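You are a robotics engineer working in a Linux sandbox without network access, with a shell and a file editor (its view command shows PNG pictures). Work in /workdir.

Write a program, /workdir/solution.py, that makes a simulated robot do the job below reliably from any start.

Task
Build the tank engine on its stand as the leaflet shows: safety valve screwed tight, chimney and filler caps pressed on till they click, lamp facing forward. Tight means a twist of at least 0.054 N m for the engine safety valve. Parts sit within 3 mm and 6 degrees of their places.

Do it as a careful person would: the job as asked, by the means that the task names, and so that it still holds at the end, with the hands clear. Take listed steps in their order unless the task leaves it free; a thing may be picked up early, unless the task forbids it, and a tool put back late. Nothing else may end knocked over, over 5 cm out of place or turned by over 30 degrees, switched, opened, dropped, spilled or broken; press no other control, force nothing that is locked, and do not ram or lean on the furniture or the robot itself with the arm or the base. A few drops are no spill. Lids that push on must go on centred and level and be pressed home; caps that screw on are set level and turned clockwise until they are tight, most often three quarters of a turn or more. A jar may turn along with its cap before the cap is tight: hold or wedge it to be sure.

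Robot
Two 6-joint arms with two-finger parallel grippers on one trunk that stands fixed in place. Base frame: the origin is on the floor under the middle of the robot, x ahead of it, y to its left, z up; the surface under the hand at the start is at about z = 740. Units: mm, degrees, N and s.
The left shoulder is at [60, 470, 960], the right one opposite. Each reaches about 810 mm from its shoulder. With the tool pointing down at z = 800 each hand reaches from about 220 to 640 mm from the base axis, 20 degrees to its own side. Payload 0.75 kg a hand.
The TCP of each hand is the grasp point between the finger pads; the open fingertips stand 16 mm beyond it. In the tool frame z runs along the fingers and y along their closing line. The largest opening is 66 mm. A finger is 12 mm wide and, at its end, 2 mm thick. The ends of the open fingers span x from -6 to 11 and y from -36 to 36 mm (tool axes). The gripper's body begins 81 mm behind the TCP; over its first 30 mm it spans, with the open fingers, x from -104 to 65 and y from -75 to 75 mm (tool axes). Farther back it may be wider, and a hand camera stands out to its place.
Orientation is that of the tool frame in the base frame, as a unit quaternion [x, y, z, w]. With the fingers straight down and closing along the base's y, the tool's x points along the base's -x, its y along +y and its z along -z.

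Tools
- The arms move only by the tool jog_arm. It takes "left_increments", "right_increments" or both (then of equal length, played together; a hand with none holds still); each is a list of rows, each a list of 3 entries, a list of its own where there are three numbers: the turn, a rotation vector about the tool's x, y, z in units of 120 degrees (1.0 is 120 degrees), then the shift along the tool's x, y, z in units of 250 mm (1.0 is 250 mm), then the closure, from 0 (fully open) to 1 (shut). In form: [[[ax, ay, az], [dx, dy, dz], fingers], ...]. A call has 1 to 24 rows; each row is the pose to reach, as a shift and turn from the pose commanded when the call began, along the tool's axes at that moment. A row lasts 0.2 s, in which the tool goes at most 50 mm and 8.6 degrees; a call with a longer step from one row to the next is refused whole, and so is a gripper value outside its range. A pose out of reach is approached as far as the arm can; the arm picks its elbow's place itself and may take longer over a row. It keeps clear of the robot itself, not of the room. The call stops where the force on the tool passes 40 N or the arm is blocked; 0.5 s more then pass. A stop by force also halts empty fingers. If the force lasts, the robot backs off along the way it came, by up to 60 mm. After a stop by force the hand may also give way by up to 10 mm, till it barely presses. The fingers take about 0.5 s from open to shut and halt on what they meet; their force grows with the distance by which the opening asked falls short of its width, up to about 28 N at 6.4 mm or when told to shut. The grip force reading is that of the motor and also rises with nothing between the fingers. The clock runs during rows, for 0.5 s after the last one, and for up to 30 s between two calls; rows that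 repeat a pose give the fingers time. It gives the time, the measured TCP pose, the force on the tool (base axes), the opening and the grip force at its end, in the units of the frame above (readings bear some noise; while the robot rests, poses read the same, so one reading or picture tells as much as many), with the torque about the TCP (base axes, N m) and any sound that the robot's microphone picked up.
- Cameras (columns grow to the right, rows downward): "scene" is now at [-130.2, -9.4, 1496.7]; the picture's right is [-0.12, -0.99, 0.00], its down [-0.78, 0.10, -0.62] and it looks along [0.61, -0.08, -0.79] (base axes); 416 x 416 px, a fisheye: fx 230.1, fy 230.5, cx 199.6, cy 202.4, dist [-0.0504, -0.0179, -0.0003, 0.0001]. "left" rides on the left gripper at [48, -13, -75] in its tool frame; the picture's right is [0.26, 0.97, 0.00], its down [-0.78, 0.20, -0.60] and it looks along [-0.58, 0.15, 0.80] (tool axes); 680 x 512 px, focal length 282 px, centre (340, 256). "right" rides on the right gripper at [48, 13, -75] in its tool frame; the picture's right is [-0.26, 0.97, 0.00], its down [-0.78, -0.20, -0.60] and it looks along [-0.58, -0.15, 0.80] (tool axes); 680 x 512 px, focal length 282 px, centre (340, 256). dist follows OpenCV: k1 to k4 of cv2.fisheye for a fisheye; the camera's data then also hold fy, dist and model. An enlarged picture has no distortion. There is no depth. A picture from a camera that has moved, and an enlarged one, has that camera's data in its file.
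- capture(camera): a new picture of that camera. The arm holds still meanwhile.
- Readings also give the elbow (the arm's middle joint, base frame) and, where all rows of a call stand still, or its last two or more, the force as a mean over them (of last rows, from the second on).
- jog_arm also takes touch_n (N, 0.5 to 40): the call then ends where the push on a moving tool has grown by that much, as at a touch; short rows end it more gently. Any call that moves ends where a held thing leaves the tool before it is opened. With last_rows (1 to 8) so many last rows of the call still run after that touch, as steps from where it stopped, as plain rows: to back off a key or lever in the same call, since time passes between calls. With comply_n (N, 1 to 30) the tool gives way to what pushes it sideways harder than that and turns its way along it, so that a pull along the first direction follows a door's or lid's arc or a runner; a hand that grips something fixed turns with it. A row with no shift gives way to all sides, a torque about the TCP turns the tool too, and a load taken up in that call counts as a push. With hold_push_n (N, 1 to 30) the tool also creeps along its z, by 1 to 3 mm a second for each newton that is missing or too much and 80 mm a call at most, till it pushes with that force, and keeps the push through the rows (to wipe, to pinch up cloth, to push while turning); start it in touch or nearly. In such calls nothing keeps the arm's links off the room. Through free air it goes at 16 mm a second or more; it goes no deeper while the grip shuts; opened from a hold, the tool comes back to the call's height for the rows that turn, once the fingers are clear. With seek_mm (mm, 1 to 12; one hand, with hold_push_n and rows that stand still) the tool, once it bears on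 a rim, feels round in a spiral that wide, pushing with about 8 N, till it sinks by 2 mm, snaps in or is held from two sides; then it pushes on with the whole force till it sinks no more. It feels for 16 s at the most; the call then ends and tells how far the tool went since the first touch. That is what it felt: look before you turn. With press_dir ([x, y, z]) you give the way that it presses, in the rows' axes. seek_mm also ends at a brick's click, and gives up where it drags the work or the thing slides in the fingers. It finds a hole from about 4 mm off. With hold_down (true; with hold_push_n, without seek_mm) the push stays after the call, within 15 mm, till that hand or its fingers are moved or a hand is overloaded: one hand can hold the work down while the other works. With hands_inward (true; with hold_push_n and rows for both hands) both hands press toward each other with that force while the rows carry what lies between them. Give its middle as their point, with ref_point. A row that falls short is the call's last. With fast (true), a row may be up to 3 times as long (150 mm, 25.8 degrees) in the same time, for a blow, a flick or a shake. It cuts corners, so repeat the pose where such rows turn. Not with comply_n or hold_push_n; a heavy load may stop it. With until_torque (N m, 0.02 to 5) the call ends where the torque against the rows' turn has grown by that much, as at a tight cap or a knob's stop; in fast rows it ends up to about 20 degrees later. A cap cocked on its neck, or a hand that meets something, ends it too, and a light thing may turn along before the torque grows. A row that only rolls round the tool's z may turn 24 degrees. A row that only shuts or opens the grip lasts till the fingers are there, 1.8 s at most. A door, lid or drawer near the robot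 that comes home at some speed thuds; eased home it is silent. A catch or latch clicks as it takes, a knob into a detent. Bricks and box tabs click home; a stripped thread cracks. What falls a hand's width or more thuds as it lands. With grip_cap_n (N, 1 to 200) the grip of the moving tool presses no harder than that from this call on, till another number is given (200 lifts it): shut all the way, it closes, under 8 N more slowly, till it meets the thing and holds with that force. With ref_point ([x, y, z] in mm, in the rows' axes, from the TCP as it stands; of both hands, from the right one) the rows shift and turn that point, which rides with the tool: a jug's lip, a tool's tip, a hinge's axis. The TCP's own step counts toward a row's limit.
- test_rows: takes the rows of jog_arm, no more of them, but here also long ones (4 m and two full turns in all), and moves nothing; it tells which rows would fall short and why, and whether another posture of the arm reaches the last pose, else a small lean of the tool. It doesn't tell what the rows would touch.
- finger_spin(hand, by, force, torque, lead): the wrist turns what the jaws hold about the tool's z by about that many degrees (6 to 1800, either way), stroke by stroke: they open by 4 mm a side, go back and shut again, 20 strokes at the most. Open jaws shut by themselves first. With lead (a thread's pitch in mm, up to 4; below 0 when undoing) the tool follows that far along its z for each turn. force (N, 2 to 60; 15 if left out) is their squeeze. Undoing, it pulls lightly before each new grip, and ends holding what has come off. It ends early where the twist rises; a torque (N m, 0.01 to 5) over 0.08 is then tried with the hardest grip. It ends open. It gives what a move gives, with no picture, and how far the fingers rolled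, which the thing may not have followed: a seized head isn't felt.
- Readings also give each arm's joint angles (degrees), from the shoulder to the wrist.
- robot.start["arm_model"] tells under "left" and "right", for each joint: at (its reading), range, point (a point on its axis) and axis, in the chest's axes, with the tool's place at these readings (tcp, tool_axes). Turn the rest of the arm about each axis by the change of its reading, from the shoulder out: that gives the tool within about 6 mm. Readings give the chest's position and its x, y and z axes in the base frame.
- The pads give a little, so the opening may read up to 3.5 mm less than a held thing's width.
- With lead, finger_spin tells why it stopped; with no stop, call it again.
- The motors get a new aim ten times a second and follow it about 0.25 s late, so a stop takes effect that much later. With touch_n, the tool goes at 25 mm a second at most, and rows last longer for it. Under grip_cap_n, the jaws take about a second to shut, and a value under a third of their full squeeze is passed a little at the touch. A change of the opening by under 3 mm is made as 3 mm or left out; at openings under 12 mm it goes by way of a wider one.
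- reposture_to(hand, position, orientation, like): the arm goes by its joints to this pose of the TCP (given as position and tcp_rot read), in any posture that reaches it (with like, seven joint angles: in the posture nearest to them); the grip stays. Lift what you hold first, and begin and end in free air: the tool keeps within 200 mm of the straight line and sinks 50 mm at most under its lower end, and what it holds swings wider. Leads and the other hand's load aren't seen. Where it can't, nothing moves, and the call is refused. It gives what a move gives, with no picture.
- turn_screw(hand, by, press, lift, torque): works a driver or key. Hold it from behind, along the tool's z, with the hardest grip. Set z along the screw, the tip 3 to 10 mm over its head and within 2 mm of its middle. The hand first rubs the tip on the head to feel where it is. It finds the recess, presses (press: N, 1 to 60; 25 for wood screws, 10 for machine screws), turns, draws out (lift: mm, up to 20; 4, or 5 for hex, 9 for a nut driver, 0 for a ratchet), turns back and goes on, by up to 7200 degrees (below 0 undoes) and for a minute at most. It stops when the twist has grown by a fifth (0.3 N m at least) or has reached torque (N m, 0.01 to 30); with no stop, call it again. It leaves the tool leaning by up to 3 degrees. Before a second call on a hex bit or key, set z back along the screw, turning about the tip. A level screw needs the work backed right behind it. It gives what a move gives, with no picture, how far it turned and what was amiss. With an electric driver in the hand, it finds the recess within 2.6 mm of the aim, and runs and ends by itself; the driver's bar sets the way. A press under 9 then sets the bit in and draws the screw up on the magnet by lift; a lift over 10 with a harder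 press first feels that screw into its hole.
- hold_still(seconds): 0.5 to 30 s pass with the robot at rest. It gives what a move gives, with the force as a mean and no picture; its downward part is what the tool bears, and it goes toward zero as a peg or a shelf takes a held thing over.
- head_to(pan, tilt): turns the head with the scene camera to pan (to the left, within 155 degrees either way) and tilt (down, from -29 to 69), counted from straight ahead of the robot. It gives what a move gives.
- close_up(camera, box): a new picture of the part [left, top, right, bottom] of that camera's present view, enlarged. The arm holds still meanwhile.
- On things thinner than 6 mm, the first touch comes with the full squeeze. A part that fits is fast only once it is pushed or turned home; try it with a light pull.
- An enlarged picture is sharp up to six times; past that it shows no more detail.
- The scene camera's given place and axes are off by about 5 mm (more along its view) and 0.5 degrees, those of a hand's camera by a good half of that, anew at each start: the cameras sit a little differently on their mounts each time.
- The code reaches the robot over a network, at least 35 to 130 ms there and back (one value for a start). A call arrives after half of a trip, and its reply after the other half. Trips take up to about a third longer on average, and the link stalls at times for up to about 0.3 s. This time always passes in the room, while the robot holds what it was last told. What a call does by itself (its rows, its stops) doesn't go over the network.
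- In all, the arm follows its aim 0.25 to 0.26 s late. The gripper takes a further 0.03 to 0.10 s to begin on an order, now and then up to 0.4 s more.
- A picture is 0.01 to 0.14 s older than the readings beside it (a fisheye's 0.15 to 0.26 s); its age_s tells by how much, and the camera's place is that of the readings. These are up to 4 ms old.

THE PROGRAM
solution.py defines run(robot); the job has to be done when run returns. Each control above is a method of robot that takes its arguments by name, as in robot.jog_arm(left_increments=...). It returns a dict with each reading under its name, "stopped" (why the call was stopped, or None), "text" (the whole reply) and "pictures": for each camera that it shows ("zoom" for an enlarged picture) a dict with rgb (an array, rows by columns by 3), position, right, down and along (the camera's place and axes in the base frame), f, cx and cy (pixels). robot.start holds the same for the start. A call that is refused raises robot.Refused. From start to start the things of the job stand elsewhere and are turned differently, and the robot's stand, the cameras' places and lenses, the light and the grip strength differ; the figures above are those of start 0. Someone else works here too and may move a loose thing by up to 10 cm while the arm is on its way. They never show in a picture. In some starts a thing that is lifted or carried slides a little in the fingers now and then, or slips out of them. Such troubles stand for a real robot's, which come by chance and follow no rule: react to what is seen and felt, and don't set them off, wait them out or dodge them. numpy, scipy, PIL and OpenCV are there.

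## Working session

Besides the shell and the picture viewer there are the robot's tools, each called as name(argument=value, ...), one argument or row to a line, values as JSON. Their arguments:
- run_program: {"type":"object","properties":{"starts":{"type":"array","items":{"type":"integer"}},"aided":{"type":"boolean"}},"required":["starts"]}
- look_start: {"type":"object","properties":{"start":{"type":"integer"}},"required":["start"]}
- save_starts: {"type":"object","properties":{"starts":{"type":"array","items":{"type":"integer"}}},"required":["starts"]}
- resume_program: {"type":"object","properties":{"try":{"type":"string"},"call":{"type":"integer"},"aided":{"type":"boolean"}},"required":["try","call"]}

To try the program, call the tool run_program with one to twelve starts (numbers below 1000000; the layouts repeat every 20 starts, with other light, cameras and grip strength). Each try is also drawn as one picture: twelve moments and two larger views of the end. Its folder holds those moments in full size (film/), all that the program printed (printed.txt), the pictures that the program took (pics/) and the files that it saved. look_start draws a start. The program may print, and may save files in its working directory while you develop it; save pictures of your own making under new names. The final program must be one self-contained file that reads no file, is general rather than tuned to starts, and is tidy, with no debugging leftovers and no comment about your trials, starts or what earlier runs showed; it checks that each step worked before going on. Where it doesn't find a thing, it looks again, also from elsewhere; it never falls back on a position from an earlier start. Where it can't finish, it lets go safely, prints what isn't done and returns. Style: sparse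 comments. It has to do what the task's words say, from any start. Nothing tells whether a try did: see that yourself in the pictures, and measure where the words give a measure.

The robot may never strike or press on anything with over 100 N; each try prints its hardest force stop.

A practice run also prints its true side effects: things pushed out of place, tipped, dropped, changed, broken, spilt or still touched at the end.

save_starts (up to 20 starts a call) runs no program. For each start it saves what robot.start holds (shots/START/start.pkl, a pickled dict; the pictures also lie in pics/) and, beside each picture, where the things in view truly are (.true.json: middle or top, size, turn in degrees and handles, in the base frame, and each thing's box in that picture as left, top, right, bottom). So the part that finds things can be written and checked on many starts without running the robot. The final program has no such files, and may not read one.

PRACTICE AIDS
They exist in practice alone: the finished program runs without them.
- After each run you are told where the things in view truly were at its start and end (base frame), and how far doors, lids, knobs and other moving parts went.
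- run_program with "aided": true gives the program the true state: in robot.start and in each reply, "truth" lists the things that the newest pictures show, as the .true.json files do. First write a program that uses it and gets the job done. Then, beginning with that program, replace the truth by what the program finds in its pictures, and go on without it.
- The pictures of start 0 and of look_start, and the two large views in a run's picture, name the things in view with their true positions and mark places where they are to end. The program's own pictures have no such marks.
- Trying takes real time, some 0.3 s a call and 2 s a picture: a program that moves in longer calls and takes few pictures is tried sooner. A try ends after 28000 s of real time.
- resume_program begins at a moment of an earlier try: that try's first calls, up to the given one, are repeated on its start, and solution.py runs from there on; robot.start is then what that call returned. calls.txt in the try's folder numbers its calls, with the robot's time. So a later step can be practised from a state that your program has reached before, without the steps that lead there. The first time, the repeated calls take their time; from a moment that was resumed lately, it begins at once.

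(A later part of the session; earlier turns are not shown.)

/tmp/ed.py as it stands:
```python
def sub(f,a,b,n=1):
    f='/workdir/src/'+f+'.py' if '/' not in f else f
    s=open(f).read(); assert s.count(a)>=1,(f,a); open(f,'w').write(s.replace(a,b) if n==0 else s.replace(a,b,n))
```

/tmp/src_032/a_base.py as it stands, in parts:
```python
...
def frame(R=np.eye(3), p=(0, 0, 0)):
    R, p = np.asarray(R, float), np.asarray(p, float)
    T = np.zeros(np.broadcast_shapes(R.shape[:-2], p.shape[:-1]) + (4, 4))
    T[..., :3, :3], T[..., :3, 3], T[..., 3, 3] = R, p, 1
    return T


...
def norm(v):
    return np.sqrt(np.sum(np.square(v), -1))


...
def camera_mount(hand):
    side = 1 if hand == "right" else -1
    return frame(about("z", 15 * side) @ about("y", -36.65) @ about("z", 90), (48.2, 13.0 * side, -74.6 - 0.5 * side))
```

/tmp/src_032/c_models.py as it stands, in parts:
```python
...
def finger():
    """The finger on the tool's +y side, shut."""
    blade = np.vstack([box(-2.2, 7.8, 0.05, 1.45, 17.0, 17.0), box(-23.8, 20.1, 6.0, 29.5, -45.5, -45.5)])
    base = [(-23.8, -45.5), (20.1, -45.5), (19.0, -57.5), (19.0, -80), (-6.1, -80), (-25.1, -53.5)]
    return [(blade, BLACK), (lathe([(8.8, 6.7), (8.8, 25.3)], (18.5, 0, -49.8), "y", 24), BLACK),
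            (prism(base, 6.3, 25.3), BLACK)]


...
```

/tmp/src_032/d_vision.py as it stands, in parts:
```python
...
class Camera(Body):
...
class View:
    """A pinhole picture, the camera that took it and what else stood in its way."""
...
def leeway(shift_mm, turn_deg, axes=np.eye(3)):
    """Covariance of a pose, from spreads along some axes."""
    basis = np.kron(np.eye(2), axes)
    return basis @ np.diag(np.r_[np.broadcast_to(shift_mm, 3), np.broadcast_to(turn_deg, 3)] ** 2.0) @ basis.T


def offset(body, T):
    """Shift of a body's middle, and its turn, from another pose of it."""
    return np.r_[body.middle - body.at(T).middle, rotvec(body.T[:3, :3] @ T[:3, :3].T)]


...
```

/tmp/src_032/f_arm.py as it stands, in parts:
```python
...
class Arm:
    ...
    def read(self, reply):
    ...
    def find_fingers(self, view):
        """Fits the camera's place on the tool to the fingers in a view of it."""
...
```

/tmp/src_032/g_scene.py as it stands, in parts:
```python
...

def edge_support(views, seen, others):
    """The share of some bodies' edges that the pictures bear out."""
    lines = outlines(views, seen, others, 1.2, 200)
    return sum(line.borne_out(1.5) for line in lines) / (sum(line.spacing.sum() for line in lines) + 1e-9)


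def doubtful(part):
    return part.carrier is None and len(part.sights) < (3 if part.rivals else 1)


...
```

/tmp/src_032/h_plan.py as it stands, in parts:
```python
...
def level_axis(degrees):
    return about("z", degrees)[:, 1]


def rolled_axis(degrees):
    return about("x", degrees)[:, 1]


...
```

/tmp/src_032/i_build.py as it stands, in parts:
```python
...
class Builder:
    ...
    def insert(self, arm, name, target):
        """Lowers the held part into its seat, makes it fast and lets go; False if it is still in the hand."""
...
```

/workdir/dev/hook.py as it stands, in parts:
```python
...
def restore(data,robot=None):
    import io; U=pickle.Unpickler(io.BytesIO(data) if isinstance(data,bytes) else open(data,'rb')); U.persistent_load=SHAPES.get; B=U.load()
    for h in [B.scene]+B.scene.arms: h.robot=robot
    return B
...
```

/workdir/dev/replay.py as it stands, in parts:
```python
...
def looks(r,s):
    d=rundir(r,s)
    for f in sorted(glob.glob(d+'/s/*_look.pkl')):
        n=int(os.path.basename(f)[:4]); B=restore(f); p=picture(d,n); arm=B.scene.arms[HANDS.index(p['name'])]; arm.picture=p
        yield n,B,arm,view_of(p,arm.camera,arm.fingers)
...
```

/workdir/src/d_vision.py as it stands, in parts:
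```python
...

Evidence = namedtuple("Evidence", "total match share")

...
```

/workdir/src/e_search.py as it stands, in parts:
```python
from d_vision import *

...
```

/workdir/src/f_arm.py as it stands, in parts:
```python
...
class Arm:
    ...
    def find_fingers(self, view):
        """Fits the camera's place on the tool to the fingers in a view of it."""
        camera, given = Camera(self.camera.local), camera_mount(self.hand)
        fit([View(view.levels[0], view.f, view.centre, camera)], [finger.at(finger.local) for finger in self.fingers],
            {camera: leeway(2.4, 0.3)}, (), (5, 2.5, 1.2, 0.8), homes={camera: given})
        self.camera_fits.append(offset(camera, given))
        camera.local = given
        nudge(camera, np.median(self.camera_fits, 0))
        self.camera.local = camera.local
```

View /workdir/v/a.png

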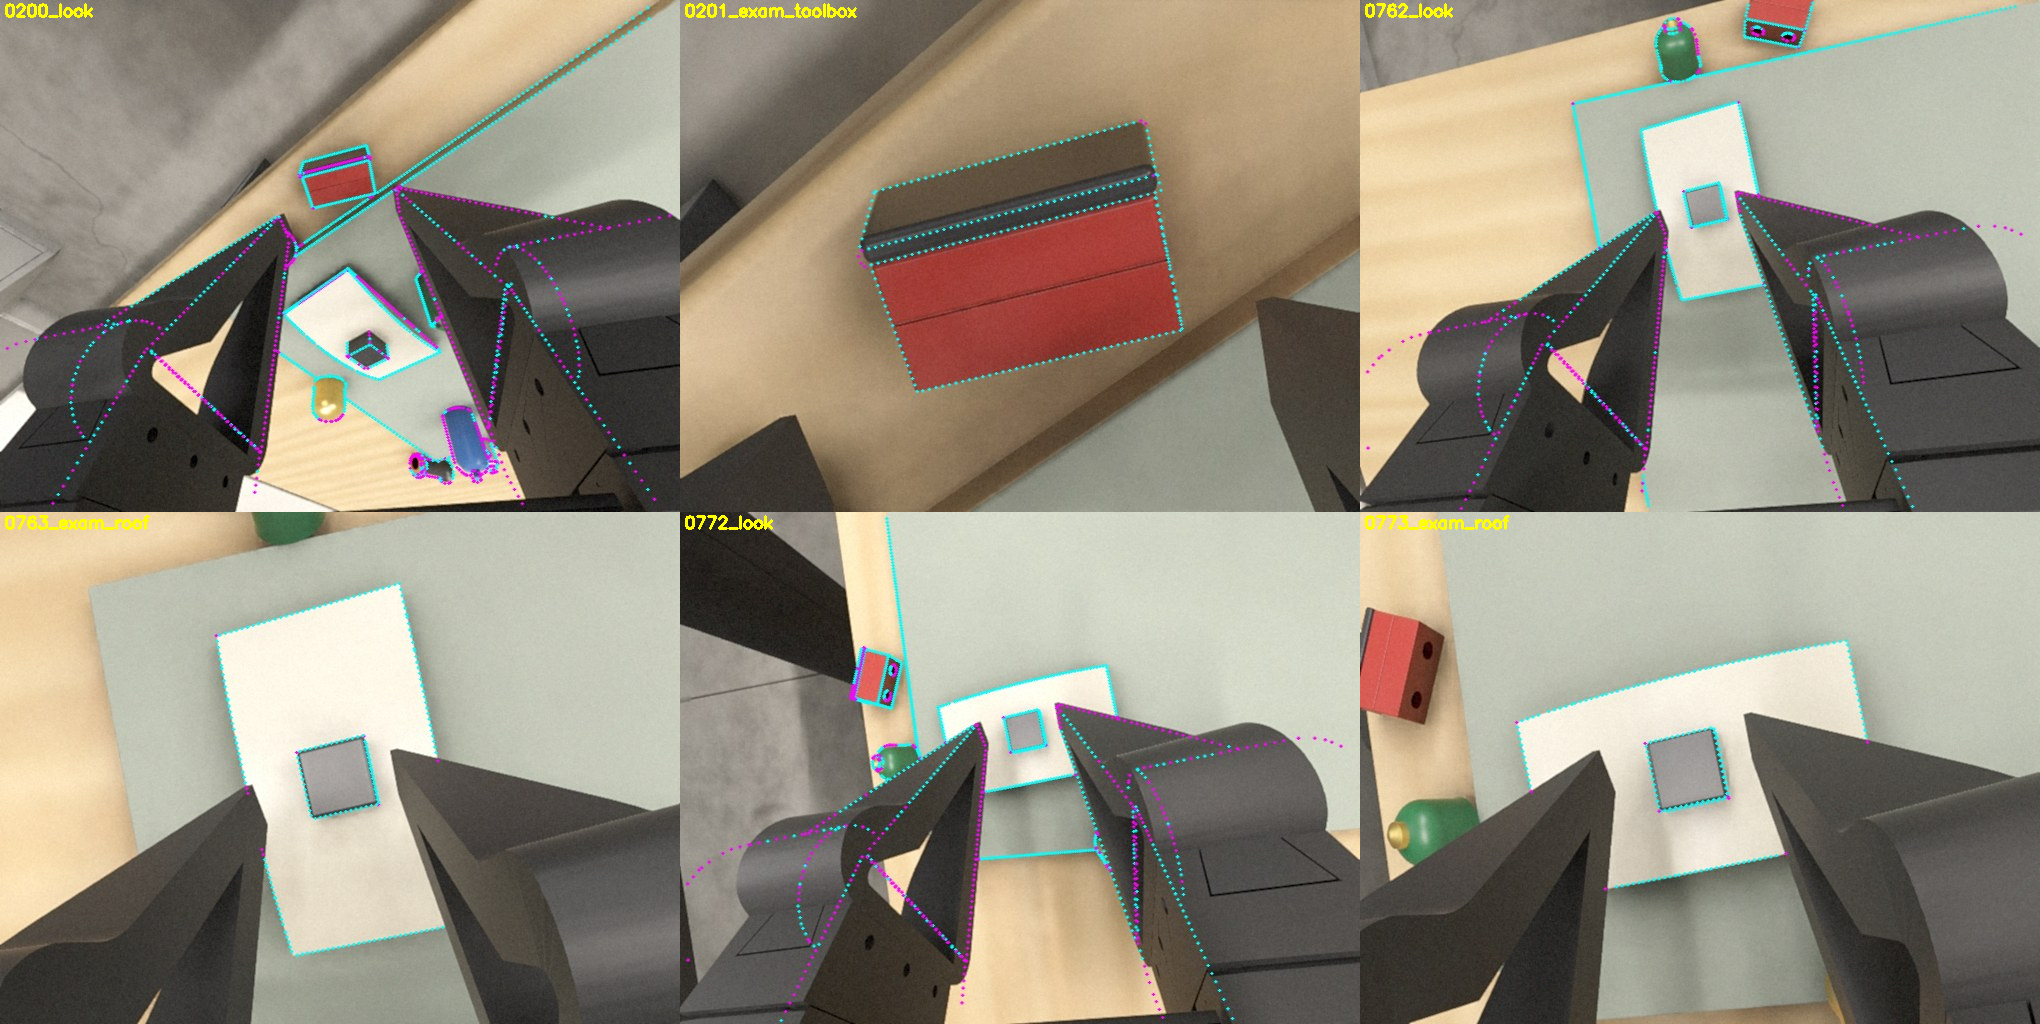

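```bash
cd /workdir; cat > /tmp/cf.py <<'E'
import sys; sys.path.insert(0,'/workdir/dev')
from hook import *
for run in sorted(glob.glob('/workdir/runs/029_*')+glob.glob('/workdir/runs/032_*')):
    B=restore(sorted(glob.glob(run+'/s/*.pkl'))[-1])
    for a in B.scene.arms:
        F=np.array(a.camera_fits); print(run[-11:],a.hand[0],len(F),'med',np.median(F,0).round(1),'ptp',np.ptp(F,axis=0).round(1)[:3])
E
python3 /tmp/cf.py; cat dev/replay.py; ls runs/032_start27/pics | head -80 | tr '\n' ' '
```

```text
/029_start0 l 3 med [ 0.2 -0.4 -2.1  0.4  0.1  0.4] ptp [0.2 0.6 0.3]
/029_start0 r 3 med [ 0.9 -1.3 -0.4 -0.5 -0.  -0.6] ptp [0.2 1.5 0.3]
/029_start1 l 3 med [ 3.3  1.6 -1.3  0.5 -0.2  0.4] ptp [0.3 0.2 0.5]
/029_start1 r 3 med [-2.5  0.8  2.7  0.1  0.1 -0. ] ptp [0.3 1.1 0.3]
029_start11 l 3 med [-3.7 -0.7  2.3  0.5  0.   0.2] ptp [0.7 0.5 0.8]
029_start11 r 3 med [ 1.5  1.1  2.1  0.2 -0.1  0.1] ptp [3.1 4.  5.9]
029_start13 l 3 med [-3.7 -1.1 -1.   0.4 -0.   0.4] ptp [0.4 0.2 0.3]
029_start13 r 3 med [-3.2 -2.   1.6 -0.5 -0.2 -0.4] ptp [0.4 0.4 0.3]
029_start14 l 3 med [-0.1 -0.7  0.7  0.3 -0.   0.6] ptp [0.4 0.1 0.4]
029_start14 r 3 med [-0.1  1.1 -4.5 -0.4 -0.2 -0.4] ptp [0.3 0.2 0.3]
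029_start17 l 3 med [ 1.   1.3 -4.1  0.1  0.   0.5] ptp [0.2 1.9 0.2]
029_start17 r 3 med [ 1.5 -1.2 -1.6 -0.4  0.  -0.5] ptp [0.1 1.7 0.1]
/029_start2 l 3 med [-1.3 -1.2  0.2  0.3 -0.1  0.4] ptp [0.2 0.6 0.5]
/029_start2 r 3 med [ 1.2 -1.4 -2.6 -0.2  0.1  0.1] ptp [0.1 2.  0.2]
/029_start3 l 3 med [5.3 2.1 0.8 0.4 0.  0.5] ptp [0.2 1.6 0.1]
/029_start3 r 3 med [-0.2 -1.7  1.1 -0.4 -0.2 -0.4] ptp [0.3 0.6 0.3]
/029_start5 l 3 med [ 0.7  1.5  2.1  0.  -0.   0.2] ptp [0.3 0.8 0.1]
/029_start5 r 3 med [-3.3 -2.7  0.  -0.2  0.  -0.3] ptp [0.3 0.2 0.3]
/029_start7 l 3 med [-0.8 -1.1 -0.9  0.4  0.   0.4] ptp [0.1 0.6 0.3]
/029_start7 r 3 med [-3.5 -2.   2.5  0.1 -0.3  0.1] ptp [0.2 0.6 0.3]
/029_start8 l 3 med [ 1.  -1.8 -1.   0.5  0.1  0.4] ptp [0.4 0.4 0.2]
/029_start8 r 3 med [-1.4 -1.8  2.6 -0.3  0.1 -0.4] ptp [0.3 0.4 0.2]
/029_start9 l 3 med [-1.6 -2.   2.7  0.1 -0.1  0.6] ptp [0.2 1.2 0.5]
/029_start9 r 3 med [ 0.8 -0.6  2.3 -0.4  0.  -0.4] ptp [0.  0.3 0.2]
032_start20 l 3 med [ 0.2  0.9 -2.9  0.4  0.2  0.4] ptp [0.3 0.6 0.6]
032_start20 r 3 med [-2.2  0.1  0.6  0.   0.1 -0.5] ptp [0.3 0.3 0.5]
032_start23 l 3 med [-0.9  1.8  1.7 -0.1  0.1  0.5] ptp [0.3 1.5 0.2]
032_start23 r 3 med [-1.  -3.   0.7  0.1 -0.1 -0.5] ptp [0.4 0.5 0.4]
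032_start24 l 3 med [-1.2 -0.6  2.1 -0.1  0.  -0.3] ptp [3.  4.3 9.6]
032_start24 r 3 med [ 0.2  0.9  1.  -0.4  0.  -0.2] ptp [0.1 0.1 0.4]
032_start26 l 3 med [-0.3  0.4  1.7  0.3 -0.2  0.3] ptp [0.2 0.4 0.2]
032_start26 r 3 med [ 0.8 -3.4  2.  -0.1  0.2 -0.2] ptp [0.2 0.4 0.3]
032_start27 l 3 med [-4.3  1.4  2.1  0.2 -0.   0.2] ptp [0.4 1.2 0.5]
032_start27 r 3 med [ 1.6 -0.8  2.2 -0.1  0.1 -0.6] ptp [2.  3.  7.4]
032_start29 l 3 med [ 0.2  1.1 -0.4  0.3  0.4  0.4] ptp [0.  0.5 0.1]
032_start29 r 3 med [ 0.2 -0.5  3.2  0.  -0.1 -0.1] ptp [0.2 0.9 0.6]
032_start30 l 3 med [-1.4 -2.8 -0.4  0.2  0.2  0.6] ptp [0.5 0.7 0.7]
032_start30 r 3 med [-3.1 -0.3  5.3 -0.2 -0.1 -0.2] ptp [0.6 0.5 0.6]
032_start32 l 3 med [-4.1  5.   3.7 -0.2  0.1  0.3] ptp [0.3 1.2 1.1]
032_start32 r 3 med [ 1.  -2.1 -2.3 -0.4 -0.1 -0.3] ptp [0.2 0.7 0.2]
032_start35 l 3 med [ 1.9 -1.1 -0.8  0.1  0.1  0.5] ptp [0.3 0.6 0.7]
032_start35 r 3 med [-1.2  0.8  2.9 -0.5  0.2 -0.4] ptp [0.6 0.1 0.5]
032_start36 l 3 med [ 1.4 -0.4 -2.3  0.3  0.4 -0. ] ptp [0.2 0.5 0.3]
032_start36 r 3 med [-3.3 -0.8  2.7  0.3 -0.2  0.2] ptp [0.2 1.2 0.4]
032_start38 l 3 med [-1.7  0.4  0.9  0.1 -0.1 -0.1] ptp [0.4 1.  0.3]
032_start38 r 3 med [ 0.1 -3.2 -1.3 -0.  -0.1 -0.3] ptp [0.3 0.3 0.3]
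032_start39 l 3 med [-1.  -1.4  0.5  0.3  0.1  0.8] ptp [0.4 0.2 0.5]
032_start39 r 3 med [ 0.3 -2.3 -1.6 -0.3  0.2 -0.3] ptp [0.3 1.9 0. ]
from hook import *
import re
def rundir(r,s): return glob.glob('/workdir/runs/%03d_start%s'%(int(r),s))[0]
@cache
def picmap(d):
    F=sorted((f for f in glob.glob(d+'/pics/*.json') if not os.path.basename(f).startswith('000') and 'true' not in f),key=lambda f:int(os.path.basename(f).split('_')[0]))
    N=[int(l.split()[0]) for l in open(d+'/calls.txt') if 'capture' in l or 'close_up' in l]
    return dict(zip(N[::-1],F[::-1]))
def picture(d,n):
    f=picmap(d)[n]; p=json.load(open(f)); p['rgb']=cv2.imread(f[:-4]+'png')[:,:,::-1].copy(); p['name']=f.split('_')[-1][:-5]; return p
def looks(r,s):
    d=rundir(r,s)
    for f in sorted(glob.glob(d+'/s/*_look.pkl')):
        n=int(os.path.basename(f)[:4]); B=restore(f); p=picture(d,n); arm=B.scene.arms[HANDS.index(p['name'])]; arm.picture=p
        yield n,B,arm,view_of(p,arm.camera,arm.fingers)
def zoomed(d,n,arm):
    z=picture(d,n); c=Camera(frame((inv(pose_of(arm.picture))@pose_of(z))[:3,:3]),arm.camera); c.balance=arm.camera.balance; return view_of(z,c,arm.fingers)
000_left.json 000_left.png 000_right.json 000_right.png 000_scene.json 000_scene.png 007_scene.json 007_scene.png 008_zoom.json 008_zoom.png 009_zoom.json 009_zoom.png 010_zoom.json 010_zoom.png 011_zoom.json 011_zoom.png 012_zoom.json 012_zoom.png 013_zoom.json 013_zoom.png 014_zoom.json 014_zoom.png 015_zoom.json 015_zoom.png 016_zoom.json 016_zoom.png 017_zoom.json 017_zoom.png 020_left.json 020_left.png 022_left.json 022_left.png 025_left.json 025_left.png 029_right.json 029_right.png 031_right.json 031_right.png 034_right.json 034_right.png 039_left.json 039_left.png 040_zoom.json 040_zoom.png 041_zoom.json 041_zoom.png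 044_left.json 044_left.png 045_zoom.json 045_zoom.png 047_left.json 047_left.png 048_zoom.json 048_zoom.png 051_left.json 051_left.png 052_zoom.json 052_zoom.png 054_left.json 054_left.png 055_zoom.json 055_zoom.png 058_left.json 058_left.png 059_zoom.json 059_zoom.png 061_left.json 061_left.png 062_zoom.json 062_zoom.png 065_left.json 065_left.png 066_zoom.json 066_zoom.png 072_right.json 072_right.png 073_zoom.json 073_zoom.png 075_right.json 075_right.png 
```

```bash
cd /workdir; cat > /tmp/cf2.py <<'E'
import sys; sys.path.insert(0,'/workdir/dev')
from replay import *
import itertools
for r,s in [(32,27),(32,24),(29,11),(32,32),(32,30),(29,3)]:
  for n,B,arm,view in itertools.islice(looks(r,s),6):
    given=camera_mount(arm.hand); F=[f.at(f.local) for f in arm.fingers]; out=[]
    for reaches,g in (((5,2.5,1.2,.8),0),((6,2.5,1.2,.8),400),((9,4,2,1.2,.8),400)):
        cam=Camera(given); v=View(view.levels[0],view.f,view.centre,cam); t=time.process_time()
        fit([v],F,{cam:leeway(2.4,.3)},(),reaches,homes={cam:given},guesses=g)
        out.append('%s %.2f'%(offset(cam,given)[:3].round(1),edge_support([v],F,[])))
    print(r,s,n,arm.hand[0],arm.width,*out,'%.1fs'%(time.process_time()-t),sep=' | ')
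E
python3 /tmp/cf2.py
```

```text
32 | 27 | 18 | l | 50.1 | [-3.8  1.4  1.8] 0.69 | [-3.9  1.4  2.3] 0.68 | [-3.9  1.4  2.2] 0.67 | 0.0s
32 | 27 | 20 | l | 28.0 | [-4.1  0.6  2.2] 0.70 | [-4.3  2.2  2.4] 0.72 | [-4.3  2.2  2.3] 0.74 | 0.0s
32 | 27 | 22 | l | 12.0 | [-4.2  0.7  2.2] 0.71 | [-4.2  0.5  2.2] 0.72 | [-4.2  0.7  2.2] 0.72 | 0.0s
32 | 27 | 25 | r | 50.1 | [ 1.6 -3.5  2.2] 0.64 | [ 3.7 -0.9 -3.8] 0.66 | [ 0.8 -0.4  4.6] 0.49 | 0.0s
32 | 27 | 27 | r | 28.0 | [ 1.1 -0.5 -1.1] 0.60 | [ 4.  -0.8 -5.4] 0.70 | [0.2 0.6 6.1] 0.62 | 0.0s
32 | 27 | 29 | r | 12.0 | [ 3.7 -0.7 -4.9] 0.71 | [ 3.6 -1.1 -5. ] 0.71 | [ 3.6 -1.1 -5.1] 0.70 | 0.0s
32 | 24 | 18 | l | 49.9 | [-1.2  3.2  2.1] 0.58 | [ 1.2  0.3 -5.6] 0.65 | [-1.6  2.6  4.2] 0.49 | 0.0s
32 | 24 | 20 | l | 28.1 | [ 0.7  0.4 -4.7] 0.61 | [ 1.3 -0.1 -5.7] 0.64 | [ 1.4  0.3 -5.7] 0.63 | 0.0s
32 | 24 | 22 | l | 12.0 | [ 0.9  0.5 -5.1] 0.71 | [ 0.9  0.5 -5.1] 0.71 | [ 0.9  0.5 -5.1] 0.70 | 0.0s
32 | 24 | 25 | r | 49.9 | [0.2 0.9 1.2] 0.72 | [0.2 0.8 1.1] 0.72 | [0.2 0.8 1.1] 0.73 | 0.0s
32 | 24 | 27 | r | 28.1 | [0.1 0.9 0.7] 0.70 | [0.1 1.5 0.6] 0.70 | [0.2 1.1 0.7] 0.71 | 0.0s
32 | 24 | 29 | r | 12.0 | [0.1 1.  0.9] 0.73 | [0.1 1.  1. ] 0.73 | [0.1 1.  1. ] 0.74 | 0.0s
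29 | 11 | 18 | l | 50.0 | [-3.  -0.9  2. ] 0.67 | [-3.3 -0.9  2.5] 0.71 | [-3.1 -0.7  1.9] 0.66 | 0.0s
29 | 11 | 20 | l | 27.9 | [-3.7 -0.4  2.3] 0.74 | [-3.7 -0.3  2.3] 0.73 | [-3.7 -0.4  2.3] 0.74 | 0.0s
29 | 11 | 22 | l | 12.0 | [-3.8 -0.8  2.7] 0.77 | [-3.8 -0.8  2.8] 0.77 | [-3.6 -0.7  2.7] 0.76 | 0.0s
29 | 11 | 25 | r | 50.0 | [ 1.5 -2.8  2.1] 0.57 | [ 3.9  0.1 -5.3] 0.66 | [ 1.2 -0.7  3.5] 0.54 | 0.0s
29 | 11 | 27 | r | 27.9 | [ 3.1  0.1 -4.4] 0.63 | [ 3.8  1.2 -5.3] 0.65 | [-0.4  1.2  6.2] 0.59 | 0.0s
29 | 11 | 29 | r | 12.0 | [ 3.6 -0.1 -5. ] 0.70 | [ 3.6 -0.2 -5.1] 0.71 | [ 3.6 -0.2 -5.1] 0.71 | 0.0s
32 | 32 | 18 | l | 49.9 | [-3.9  5.   2.9] 0.64 | [-3.9  5.   3.8] 0.67 | [-4.   5.   3.7] 0.67 | 0.0s
32 | 32 | 20 | l | 27.9 | [-4.   4.6  3.8] 0.64 | [-4.1  5.2  3.7] 0.65 | [-4.2  5.8  4. ] 0.67 | 0.0s
32 | 32 | 22 | l | 12.1 | [-4.1  4.3  3.7] 0.67 | [-4.1  4.4  3.8] 0.67 | [-4.   4.3  3.8] 0.67 | 0.0s
32 | 32 | 25 | r | 49.9 | [ 1.2 -2.1 -2.2] 0.70 | [ 1.2 -2.2 -2.3] 0.70 | [ 1.1 -2.1 -2.4] 0.72 | 0.0s
32 | 32 | 27 | r | 27.9 | [ 1.  -1.1 -2.5] 0.68 | [ 1.1 -1.6 -2.3] 0.69 | [ 1.1 -1.8 -2.3] 0.68 | 0.0s
32 | 32 | 29 | r | 12.1 | [ 1.  -2.4 -2.1] 0.70 | [ 1.  -2.3 -2.1] 0.72 | [ 0.9 -2.4 -2.2] 0.72 | 0.0s
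32 | 30 | 18 | l | 50.0 | [-1.  -2.8 -0.4] 0.66 | [-1.1 -2.8 -0.3] 0.66 | [-1.  -2.8 -0.4] 0.66 | 0.0s
32 | 30 | 20 | l | 28.1 | [-1.4 -2.5 -0.3] 0.68 | [-1.4 -2.8 -0.3] 0.67 | [-1.4 -2.7 -0.3] 0.67 | 0.0s
32 | 30 | 22 | l | 12.0 | [-1.5 -2.2  0.3] 0.69 | [-1.5 -2.2  0.3] 0.68 | [-1.5 -2.2  0.3] 0.68 | 0.0s
32 | 30 | 25 | r | 50.0 | [-2.7 -0.2  4.8] 0.71 | [-2.9 -0.4  5.3] 0.74 | [-2.9 -0.4  5.3] 0.74 | 0.0s
32 | 30 | 27 | r | 28.1 | [-3.1  0.4  5. ] 0.69 | [-3.   0.3  5.1] 0.70 | [-3.2 -0.6  5.2] 0.72 | 0.0s
32 | 30 | 29 | r | 12.0 | [-3.3 -0.4  5.5] 0.76 | [-3.4 -0.3  5.5] 0.75 | [-3.3 -0.3  5.4] 0.75 | 0.0s
29 | 3 | 18 | l | 50.0 | [5.5 2.1 0.8] 0.69 | [5.5 2.2 0.8] 0.70 | [5.5 2.2 0.6] 0.69 | 0.0s
29 | 3 | 20 | l | 28.0 | [5.2 1.3 0.7] 0.69 | [5.3 1.9 0.8] 0.71 | [5.3 1.6 0.8] 0.70 | 0.0s
29 | 3 | 22 | l | 12.0 | [5.3 0.5 0.9] 0.70 | [5.3 0.5 0.9] 0.70 | [5.3 0.5 1. ] 0.70 | 0.0s
29 | 3 | 25 | r | 50.0 | [ 0.  -1.7  0.9] 0.68 | [ 0.  -1.5  0.9] 0.69 | [ 0.  -1.8  0.9] 0.68 | 0.0s
29 | 3 | 27 | r | 28.0 | [-0.2 -0.8  0.8] 0.69 | [-0.3 -2.1  1.1] 0.70 | [-0.2 -0.7  0.8] 0.68 | 0.0s
29 | 3 | 29 | r | 12.0 | [-0.3 -1.4  1.2] 0.67 | [-0.2 -1.   1. ] 0.66 | [-0.4 -1.9  1.5] 0.67 | 0.0s
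```

```bash
cd /workdir; cat > /tmp/e2.py <<'E'
import sys; sys.path.insert(0,'/tmp')
from ed import sub
sub('f_arm','''        camera, given = Camera(self.camera.local), camera_mount(self.hand)
        fit([View(view.levels[0], view.f, view.centre, camera)], [finger.at(finger.local) for finger in self.fingers],
            {camera: leeway(2.4, 0.3)}, (), (5, 2.5, 1.2, 0.8), homes={camera: given})
        self.camera_fits.append(offset(camera, given))
        camera.local = given
''','''        given, fingers, found = camera_mount(self.hand), [finger.at(finger.local) for finger in self.fingers], []
        camera = Camera(given)
        views = [View(view.levels[0], view.f, view.centre, camera)]
        for start in [self.camera.local, *frame(p=RANDOM.normal(0, 4, (24, 3))) @ given]:
            camera.local = start
            fit(views, fingers, {camera: leeway(2.4, 0.3)}, (), (4, 2, 1.2, 0.8), homes={camera: given})
            found.append((edge_support(views, fingers, []), offset(camera, given)))
        self.camera_fits.append(max(found, key=lambda f: f[0])[1])
        camera.local = given
''')
s=open('/workdir/src/g_scene.py').read()
a=s.index('def edge_support'); b=s.index('def doubtful')
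blk=s[a:b]; open('/workdir/src/g_scene.py','w').write(s[:a]+s[b:])
sub('d_vision','Evidence = namedtuple(',blk+'Evidence = namedtuple(')
E
python3 /tmp/e2.py; cat > /tmp/cf3.py <<'E'
import sys; sys.path.insert(0,'/workdir/dev')
from replay import *
import itertools
for run in sorted(glob.glob('/workdir/runs/029_*')+glob.glob('/workdir/runs/032_*')):
  r,s=re.findall(r'(\d+)_start(\d+)',run)[0]; F={h:[] for h in HANDS}; old={}; t=time.process_time()
  for n,B,arm,view in itertools.islice(looks(r,s),6):
    old[arm.hand]=np.median(arm.camera_fits,0); arm.camera_fits=F[arm.hand]
    arm.camera.local=camera_mount(arm.hand); arm.find_fingers(view)
  print(r,s,*['%s %s ptp %s'%(np.median(F[h],0)[:3].round(1),(np.median(F[h],0)-old[h])[:3].round(1),np.ptp(F[h],axis=0)[:3].round(1)) for h in HANDS],'%.1fs'%(time.process_time()-t),sep=' | ')
E
python3 /tmp/cf3.py
```

```text
029 | 0 | [ 0.3 -0.3 -2.1] [0.1 0.1 0. ] ptp [0.2 0.6 0.2] | [ 1.  -1.3 -0.4] [ 0. -0. -0.] ptp [0.1 0.5 0.3] | 2.8s
029 | 1 | [ 3.3  1.6 -1.2] [0.  0.  0.1] ptp [0.3 0.2 0.5] | [-2.6  0.3  2.8] [-0.  -0.5  0.1] ptp [0.2 0.7 0.1] | 2.9s
029 | 11 | [-3.6 -0.6  2.6] [0.1 0.2 0.4] ptp [0.3 0.4 0.5] | [ 3.9 -0.2 -5.1] [ 2.3 -1.3 -7.3] ptp [0.3 0.4 0.2] | 3.0s
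029 | 13 | [-3.8 -1.2 -1.1] [-0. -0. -0.] ptp [0.5 0.4 0.4] | [-3.1 -1.7  1.4] [ 0.1  0.3 -0.2] ptp [0.5 1.7 0. ] | 3.0s
029 | 14 | [-0.1 -0.7  0.4] [ 0.1  0.1 -0.3] ptp [0.4 1.1 0.4] | [-0.1  0.9 -4.5] [-0.  -0.2 -0. ] ptp [0.3 0.3 0.3] | 3.0s
029 | 17 | [ 1.   1.3 -4.1] [-0.  0.  0.] ptp [0.2 1.2 0.4] | [ 1.5 -1.5 -1.6] [ 0.  -0.3  0. ] ptp [0.3 0.5 0.5] | 3.0s
029 | 2 | [-1.2 -1.2  0.3] [0.1 0.  0. ] ptp [0.2 0.2 0.2] | [ 1.1 -2.5 -2.3] [-0.1 -1.1  0.3] ptp [0.2 1.5 0.6] | 3.1s
029 | 3 | [5.3 2.2 0.9] [-0.   0.1  0. ] ptp [0.5 0.2 0.5] | [-0.3 -2.   1.1] [-0.1 -0.3  0. ] ptp [0.4 0.5 0.5] | 3.0s
029 | 5 | [0.8 0.5 2.1] [ 0.1 -1.   0. ] ptp [0.2 1.3 0.4] | [-3.2 -2.6 -0.1] [ 0.1  0.1 -0.1] ptp [ 4.5  1.6 11.9] | 2.8s
029 | 7 | [-0.7 -1.1 -0.8] [0.1 0.1 0. ] ptp [0.2 0.8 0.1] | [-3.5 -2.8  2.7] [ 0.  -0.8  0.3] ptp [0.4 0.9 0.3] | 2.8s
029 | 8 | [ 1.  -1.8 -0.9] [-0.   0.   0.1] ptp [0.3 0.6 0.3] | [-1.1 -1.5  2.4] [ 0.3  0.3 -0.2] ptp [0.5 2.3 0.9] | 2.6s
029 | 9 | [-1.6 -2.   2.7] [-0.  0.  0.] ptp [0.2 1.3 0.6] | [ 0.7 -0.5  2. ] [-0.1  0.1 -0.2] ptp [0.1 1.2 0.5] | 2.9s
032 | 20 | [ 0.2  0.9 -2.8] [-0.  -0.   0.1] ptp [0.2 1.3 0.6] | [-2.1 -0.   0.7] [ 0.1 -0.1  0.1] ptp [0.4 0.8 0.5] | 3.1s
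032 | 23 | [-0.9  1.9  1.7] [0. 0. 0.] ptp [0.2 1.8 0. ] | [-0.9 -3.3  0.7] [ 0.  -0.3 -0. ] ptp [0.2 2.5 0.3] | 2.9s
032 | 24 | [ 1.2  0.4 -5.5] [ 2.4  1.  -7.6] ptp [0.5 1.3 0.6] | [0.2 0.8 1.1] [ 0.  -0.1  0. ] ptp [0.1 0.2 0.3] | 2.7s
032 | 26 | [-0.4  0.5  1.7] [-0.   0.1 -0. ] ptp [0.2 0.3 0.2] | [ 0.8 -3.7  2. ] [-0.  -0.3  0. ] ptp [0.2 0.5 0.2] | 2.7s
032 | 27 | [-4.2  1.5  2.2] [0.  0.1 0. ] ptp [0.5 1.3 0.2] | [ 4.  -0.9 -5.4] [ 2.4 -0.  -7.6] ptp [0.6 1.2 0.6] | 2.7s
032 | 29 | [ 0.2  1.2 -0.4] [0.  0.2 0. ] ptp [0.2 1.8 0.6] | [ 0.1 -1.   3.2] [-0.2 -0.5 -0. ] ptp [0.7 1.9 0.8] | 2.8s
032 | 30 | [-1.4 -2.5 -0.3] [0.  0.3 0.1] ptp [ 5.   1.5 11.7] | [-3.1 -0.5  5.2] [ 0.  -0.1 -0.2] ptp [0.5 0.7 0.3] | 3.0s
032 | 32 | [-4.1  5.   3.7] [-0.   0.   0.1] ptp [0.2 0.4 0.1] | [ 1.  -2.1 -2.3] [ 0.   0.  -0.1] ptp [0.2 1.7 0.2] | 2.9s
032 | 35 | [ 1.8 -1.2 -0.8] [-0.1 -0.1 -0. ] ptp [0.3 0.8 0.4] | [-1.2  0.7  2.8] [-0. -0. -0.] ptp [0.4 0.5 0.6] | 2.8s
032 | 36 | [ 1.3 -0.4 -2.4] [-0.1 -0.  -0.1] ptp [0.2 1.4 0.5] | [-3.4 -1.8  2.8] [-0.1 -1.   0.2] ptp [0.4 1.9 0.3] | 2.8s
032 | 38 | [-1.7  1.1  1. ] [0.  0.8 0.1] ptp [0.9 1.6 1.3] | [ 0.1 -3.2 -1.2] [-0.  -0.   0.1] ptp [0.3 0.3 0.4] | 2.8s
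032 | 39 | [-0.9 -1.3  0.5] [ 0.   0.1 -0. ] ptp [0.4 0.  0.7] | [ 0.2 -2.3 -1.7] [-0. -0. -0.] ptp [0.3 1.4 0.7] | 2.8s
```

```bash
cd /workdir; cat > /tmp/e3.py <<'E'
import sys; sys.path.insert(0,'/tmp')
from ed import sub
sub('f_arm','''max(found, key=lambda f: f[0])[1])
        camera.local = given''','''max(found, key=lambda f: f[0] - norm(f[1][:3]) ** 2 / 2500)[1])
        camera.local = given''')
E
python3 /tmp/e3.py; python3 /tmp/cf3.py | grep -E "^029 \| (5|11)|^032 \| (24|27|30|32)"; awk '$1>=440 && $1<=490' runs/032_start23/trace.txt | grep -v -E "follow|look" | cut -c1-190 | head -24;  awk '$1>=460 && $1<=560' runs/032_start20/trace.txt | grep -v -E "follow|look" | cut -c1-190 | head -60
```

```text
029 | 11 | [-3.6 -0.6  2.6] [0.1 0.2 0.4] ptp [0.3 0.4 0.5] | [ 3.9 -0.2 -5.1] [ 2.3 -1.3 -7.3] ptp [0.3 0.4 0.2] | 2.7s
029 | 5 | [0.8 0.5 2.1] [ 0.1 -1.   0. ] ptp [0.2 1.3 0.4] | [-3.2 -2.6 -0.1] [ 0.1  0.1 -0.1] ptp [0.3 1.4 0.6] | 2.7s
032 | 24 | [ 1.2  0.4 -5.5] [ 2.4  1.  -7.6] ptp [0.5 1.3 0.6] | [0.2 0.8 1.1] [ 0.  -0.1  0. ] ptp [0.1 0.2 0.3] | 2.6s
032 | 27 | [-4.2  1.5  2.2] [0.  0.1 0. ] ptp [0.5 1.3 0.2] | [ 4.  -0.9 -5.4] [ 2.4 -0.  -7.6] ptp [0.6 1.2 0.6] | 2.8s
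032 | 30 | [-1.4 -2.5 -0.3] [0.  0.3 0.1] ptp [0.5 0.6 0.6] | [-3.1 -0.5  5.2] [ 0.  -0.1 -0.2] ptp [0.5 0.7 0.3] | 2.7s
032 | 32 | [-4.1  5.   3.7] [-0.   0.   0.1] ptp [0.2 0.4 0.1] | [ 1.  -2.1 -2.3] [ 0.   0.  -0.1] ptp [0.2 1.7 0.2] | 2.7s
443 678s SEATED smokebox m 0.76 [-1.2, 0.4, -0.7] [0.1, 0.7, 0.8] hd 90 views 2 truth-me [7.0, 3.9, 0.6] t0 y-90.0 cpu 65 wall 1129
443 678s FITTED smokebox
443 678s  plan boiler left cost 11.69 stage [383.  62. 748.] tilts 15 16 w 42.00 5.6s
445 686s   exam boiler True m 0.81 sh 1.00 [0.3, -0.2, -0.2, -0.1, -0.5, 0.2] up 1.00 riv [] truth-me [7.1, 3.3, 0.2] t0 y-94.0
447 690s    settle [[0.2, -0.7, 0.1]] calls 2
448 690s     creep [0.2, -0.2, 0.2] [0.2, 0.3, -0.0] F 10
449 692s     grip 0.00 w 40.90 f 25.00 [0.5, -0.4, -0.1]
451 693s   load boiler True m 0.81 sh 0.99 [-0.2, 0.1, -0.2, -0.5, -0.1, 0.1] w 40.90 truth-me [7.7, 3.5, 0.3] t0 y-93.0
451 693s  plan boiler left cost 10.80 stage [383.  62. 748.] tilts 16 16 w 40.90 5.5s
453 702s   load boiler True m 0.81 sh 0.99 [0.0, 0.0, 0.0, 0.1, 0.0, 0.0] w 40.90 truth-me [7.3, 3.5, 0.3] t0 y-110.0
455 705s     creep [-0.5, 0.2, 0.0] [-0.1, -0.3, -0.1] F 4
456 707s     grip 56.90 w 57.10 f 0.10 [0.1, 0.2, -0.1]
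457 708s  plan boiler right cost 6.54 final tilts 30 30 w 16.00 0.5s
462 720s   exam boiler True m 0.84 sh 0.97 [0.5, -0.2, -0.0, 0.2, 0.2, -0.0] up 1.00 riv [] truth-me [7.2, 3.9, 0.2] t0 y-110.0
468 729s    settle [[0.9, 1.2, -0.1]] calls 6
469 730s     creep [0.1, 0.3, 0.2] [-0.0, -0.2, -0.1] F 8
470 731s     grip 0.00 w 15.70 f 25.10 [0.4, 0.1, 0.1]
472 733s   load boiler False m 0.81 sh 0.87 [-10.0, -1.7, 1.4, 2.0, -13.1, -2.5] w 15.70 truth-me [7.4, 4.0, 0.8] t12 y-106.0
472 733s  plan boiler right cost 1.01 final tilts 30 43 w 15.70 0.1s
475 745s    ! jog_arm ['stopped in row 14 (right hand): the held thing left the tool; the commanded pose is now the measured one']
475 745s >>> boiler: the right arm stopped: stopped in row 14 (right hand): the held thing left the tool; the commanded pose is now the measured one
479 750s found [] missing ['boiler']
481 754s found ['boiler'] missing []
482 754s   exam boiler True m 0.73 sh 0.99 [-1.2, -1.2, 3.3, -1.3, 6.8, 2.1] up -0.46 riv [] truth-me [6.8, 3.4, 1.5] t128 y-76.0
462 718s    settle [[0.2, 0.2, 0.2], [0.1, 0.2, 0.2]] calls 8
464 720s     creep [0.5, -0.2, 0.5] [0.0, 0.1, 0.1] F 3
465 721s     grip 49.50 w 49.60 f 0.80 [0.1, 0.3, -2.7]
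470 726s SEATED boiler m 0.79 [-0.0, -0.6, 0.3] [-0.1, 0.1, -0.0] hd 90 views 2 truth-me [8.7, 1.8, -1.1] t0 y-90.0 cpu 88 wall 1242
470 726s FITTED boiler
470 726s  plan valve left cost 25.83 stage [373. -34. 758.] tilts 44 15 w 30.60 6.9s
474 742s   exam valve True m 0.75 sh 1.00 [0.6, 1.3, -0.3, 0.3, 0.2, 0.6] up 0.02 riv [] truth-me [7.1, 3.1, -0.5] t90 y-167.0
480 751s    settle [[-0.3, -0.4, -0.2]] calls 6
481 752s     creep [-0.6, -0.7, 0.3] [0.1, -0.1, -0.0] F 13
482 753s     grip 0.00 w 25.40 f 27.20 [0.3, -0.5, 0.1]
483 754s     grip 53.60 w 53.50 f 0.10 [-0.2, -1.0, -0.3]
484 756s >>> safety valve: the fingers missed the valve
484 756s  plan valve left cost 32.89 stage [ 397. -134.  758.] tilts 49 50 w 16.00 7.2s
488 771s   exam valve True m 0.79 sh 1.00 [1.3, -2.0, 0.2, 1.7, 0.3, 2.4] up 0.05 riv [] truth-me [6.8, 3.1, -0.7] t90 y-164.0
492 777s    settle [[0.8, 0.6, -1.4]] calls 4
494 779s     creep [3.1, -1.5, 8.5] [-0.6, -0.4, 0.3] F 31
495 781s >>> safety valve: the fingers didn't get round the valve
495 781s  plan valve left cost 30.31 stage [ 397. -134.  758.] tilts 42 45 w 16.00 6.6s
499 800s   exam valve True m 0.76 sh 1.00 [-0.2, -0.5, -0.2, -0.5, -0.5, 0.8] up 0.04 riv [] truth-me [7.0, 3.6, -0.5] t90 y-164.0
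501 803s    settle [[0.6, -0.1, -0.4]] calls 2
504 806s     creep [1.7, -2.1, 1.3] [-0.4, -0.5, 0.1] F 10
505 807s     grip 0.00 w 25.20 f 27.30 [0.3, -0.3, -1.1]
506 808s     grip 43.00 w 43.00 f 0.10 [2.2, 3.3, -0.1]
507 810s >>> safety valve: the fingers missed the valve
507 810s  plan valve left cost 31.91 stage [ 397. -134.  758.] tilts 43 45 w 16.00 6.5s
511 824s   exam valve True m 0.75 sh 1.00 [-0.8, -3.6, 0.4, -1.5, -0.8, 3.6] up 0.01 riv [] truth-me [6.8, 3.1, -0.9] t90 y-161.0
515 830s    settle [[0.1, 0.1, 0.2]] calls 4
516 832s     creep [-0.0, 0.4, -0.1] [0.0, 0.1, 0.1] F 14
517 833s     grip 0.00 w 14.50 f 26.80 [0.8, -0.8, 1.0]
520 834s   load valve False m 0.69 sh 0.97 [-5.1, -0.7, 7.5, 1.6, 5.3, 1.4] w 14.50 truth-me [7.1, 4.1, 0.5] t89 y-110.0
520 834s  plan valve left cost 12.49 stage [ 397. -134.  758.] tilts 44 50 w 14.50 4.3s
523 843s   load valve True m 0.60 sh 1.00 [-0.6, 0.8, -1.8, -2.5, -5.6, -2.6] w 14.50 truth-me [8.7, 2.1, -1.3] t96 y-118.0
525 846s     creep [0.1, -0.6, 0.6] [-0.2, 0.1, -0.2] F 8
526 847s     grip 22.50 w 22.60 f 0.00 [0.3, -0.6, -0.2]
527 849s  plan valve right cost 4.87 final tilts 50 40 w 16.00 1.9s
532 862s   exam valve True m 0.75 sh 1.00 [1.6, 0.3, -0.9, 1.5, 1.8, 0.3] up 0.04 riv [] truth-me [7.5, 2.3, -0.4] t90 y-122.0
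540 875s    settle [[0.4, -0.8, -0.2]] calls 8
541 876s     creep [-0.4, 1.4, 0.5] [0.1, -0.1, 0.2] F 5
542 877s     grip 0.00 w 14.60 f 26.90 [0.2, 0.3, -0.2]
545 878s   load valve True m 0.69 sh 0.99 [0.9, -0.1, -0.0, -2.0, 0.8, -1.2] w 14.60 truth-me [7.3, 2.1, -0.4] t90 y-123.0
545 878s  plan valve right cost 2.71 final tilts 48 41 w 14.60 1.0s
546 882s    ! jog_arm ['stopped in row 5 (right hand): the held thing left the tool; the commanded pose is now the measured one']
546 882s >>> safety valve: the right arm stopped: stopped in row 5 (right hand): the held thing left the tool; the commanded pose is now the measured one
550 887s found ['valve'] missing []
551 887s   exam valve True m 0.78 sh 1.00 [0.1, -0.0, -0.6, 2.5, 1.7, -0.3] up 0.08 riv [] truth-me [8.2, 2.4, 0.0] t90 y-155.0
551 887s  plan valve right cost 5.34 final tilts 46 40 w 16.00 1.5s
554 892s   exam valve True m 0.81 sh 1.00 [0.0, -0.4, 0.0, -1.7, -1.3, -1.0] up 0.04 riv [] truth-me [8.1, 2.8, -0.0] t90 y-155.0
558 898s    settle [[-0.3, 0.9, 1.3]] calls 4
559 899s     creep [0.5, -1.1, 0.7] [-0.2, 0.5, 0.0] F 14
560 900s     grip 0.00 w 14.50 f 26.80 [0.3, 0.2, 0.0]
```

```bash
cd /workdir; cat dev/plan.py; cat > /tmp/e4.py <<'E'
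import sys; sys.path.insert(0,'/tmp')
from ed import sub
sub('h_plan','''        "boiler": [((x, 0, 36), rolled_axis(a), 42, abs(x) / 20 + abs(a) / 30) for x in (-35, -5, 8, 36) for a in rolls]
                  + [((3, 0, 62), level_axis(a), 13, 3) for a in turns] + [((-33, 0, 61.5), level_axis(a), 16, 5) for a in turns]
                  + [((3, 0, 41), Z, 52, 3)],''','''        "boiler": [((x, 0, 36), rolled_axis(a), 42, toll + abs(a) / 30) for x, toll in ((-27, 9), (-6, 0), (9, 0.4)) for a in rolls]
                  + [((3, 0, 62), level_axis(a), 13, 3) for a in turns] + [((3, 0, 41), Z, 52, 3)],''')
E
python3 /tmp/e4.py
```

```text
import sys; sys.path.insert(0,'/workdir/dev')
from reg import *
from i_build import *
class Fake: pass
def mkbuilder(s):
    r=Fake(); r.start=pickle.load(open(f'/workdir/shots/{s}/start.pkl','rb')); Bd=Builder(r); S=Bd.scene
    R=pickle.load(open(f'/workdir/dev/reg/{s}.pkl','rb')); B=[Body(k,SHAPES[k],T) for k,T in R['B']]
    S.bench=B[0]; S.table=Body('table',SHAPES['table'],S.bench.T); S.floors=[S.table]+[Body(k,SHAPES[k],S.bench.T) for k in('board','fixtures')]+[Body('platform',SHAPES['platform'],np.eye(4))]
    S.leaflet=Body('leaflet',SHAPES['leaflet'],S.bench.T@frame(about('z',-90),[0,-210,-9])); S.loose=B[1:]
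    for b in S.loose: b.T=shift(0,0,-np.clip(gap_below(b,[S.bench,S.table]),-5,5))@b.T; b.sights=[UP]*3
    Bd.fitted['stand']=S.bench
    for a in S.arms: a.errors[0]=-float(os.environ.get('BACK',0))
    return Bd
def mkscene(s): return mkbuilder(s).scene
def ov(leg,P): return overload(leg.arm.hand,leg.arm.joints(P@leg.grasp),W[0])
W=[0]
def desc(leg): return ('(%+.1f %+.1f)'%(ov(leg,leg.source),ov(leg,leg.target)) if W[0]>.2 else '')+'%s%.0f/%.0f/%.0f'%(leg.arm.hand[0].upper(),leg.cost,angle((leg.source@leg.grasp)[:3,2],-UP),angle((leg.target@leg.grasp)[:3,2],-UP))
class Stop(Exception): pass
def simulate(B,verbose=7):
    S=B.scene; msg=[]
    def take(part,leg,force=0): B.got=(part,leg); raise Stop
    B.take=take
    for name,early in [(n,True) for n in list(SEATS)[:2:-1]]+[(n,False) for n in SEATS]:
        kind=SEATS[name].kind; m=[]; cost=0
        for n in range(6):
            parts=[p for p in S.loose if p.kind==kind and (not early or B.shut_in(p,name))]
            if not parts: break
            try: B.fetch(parts,name,early)
            except Stop: part,leg=B.got
            except Setback: m.append('FAIL'); leg=None; part=parts[0]; cost=99; break
            W[0]=WEIGHTS.get(part.kind,0); part.T=leg.target; m.append((part.kind+'>' if part.kind!=kind else '')+desc(leg)); cost=max(cost,leg.cost)
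            if leg.final: break
        if not early:
            if not parts: part=Body(kind,SHAPES[kind],np.eye(4)); S.loose.append(part)
            part.T=B.seat_pose(name); B.adopt(part,name)
        if len(m)>2 or cost>verbose or m and early: msg.append(('[%s:%s]' if early else '%s:%s')%(name.replace(' ','')[:9],','.join(m)))
    return ' '.join(msg)
if __name__=='__main__':
  t0=time.process_time(); print({k:len(grasps(k).tool) for k in KIT},time.process_time()-t0)
  for s in map(int,sys.argv[1:]):
    B=mkbuilder(s); t0=time.process_time(); m=simulate(B,15)
    print(s,B.scene.bench.T[:2,3].round(),'%.0fs'%(time.process_time()-t0),m,flush=True)
    import resource; print('  MB',resource.getrusage(0).ru_maxrss//1024) if os.environ.get('MEM') else 0
```

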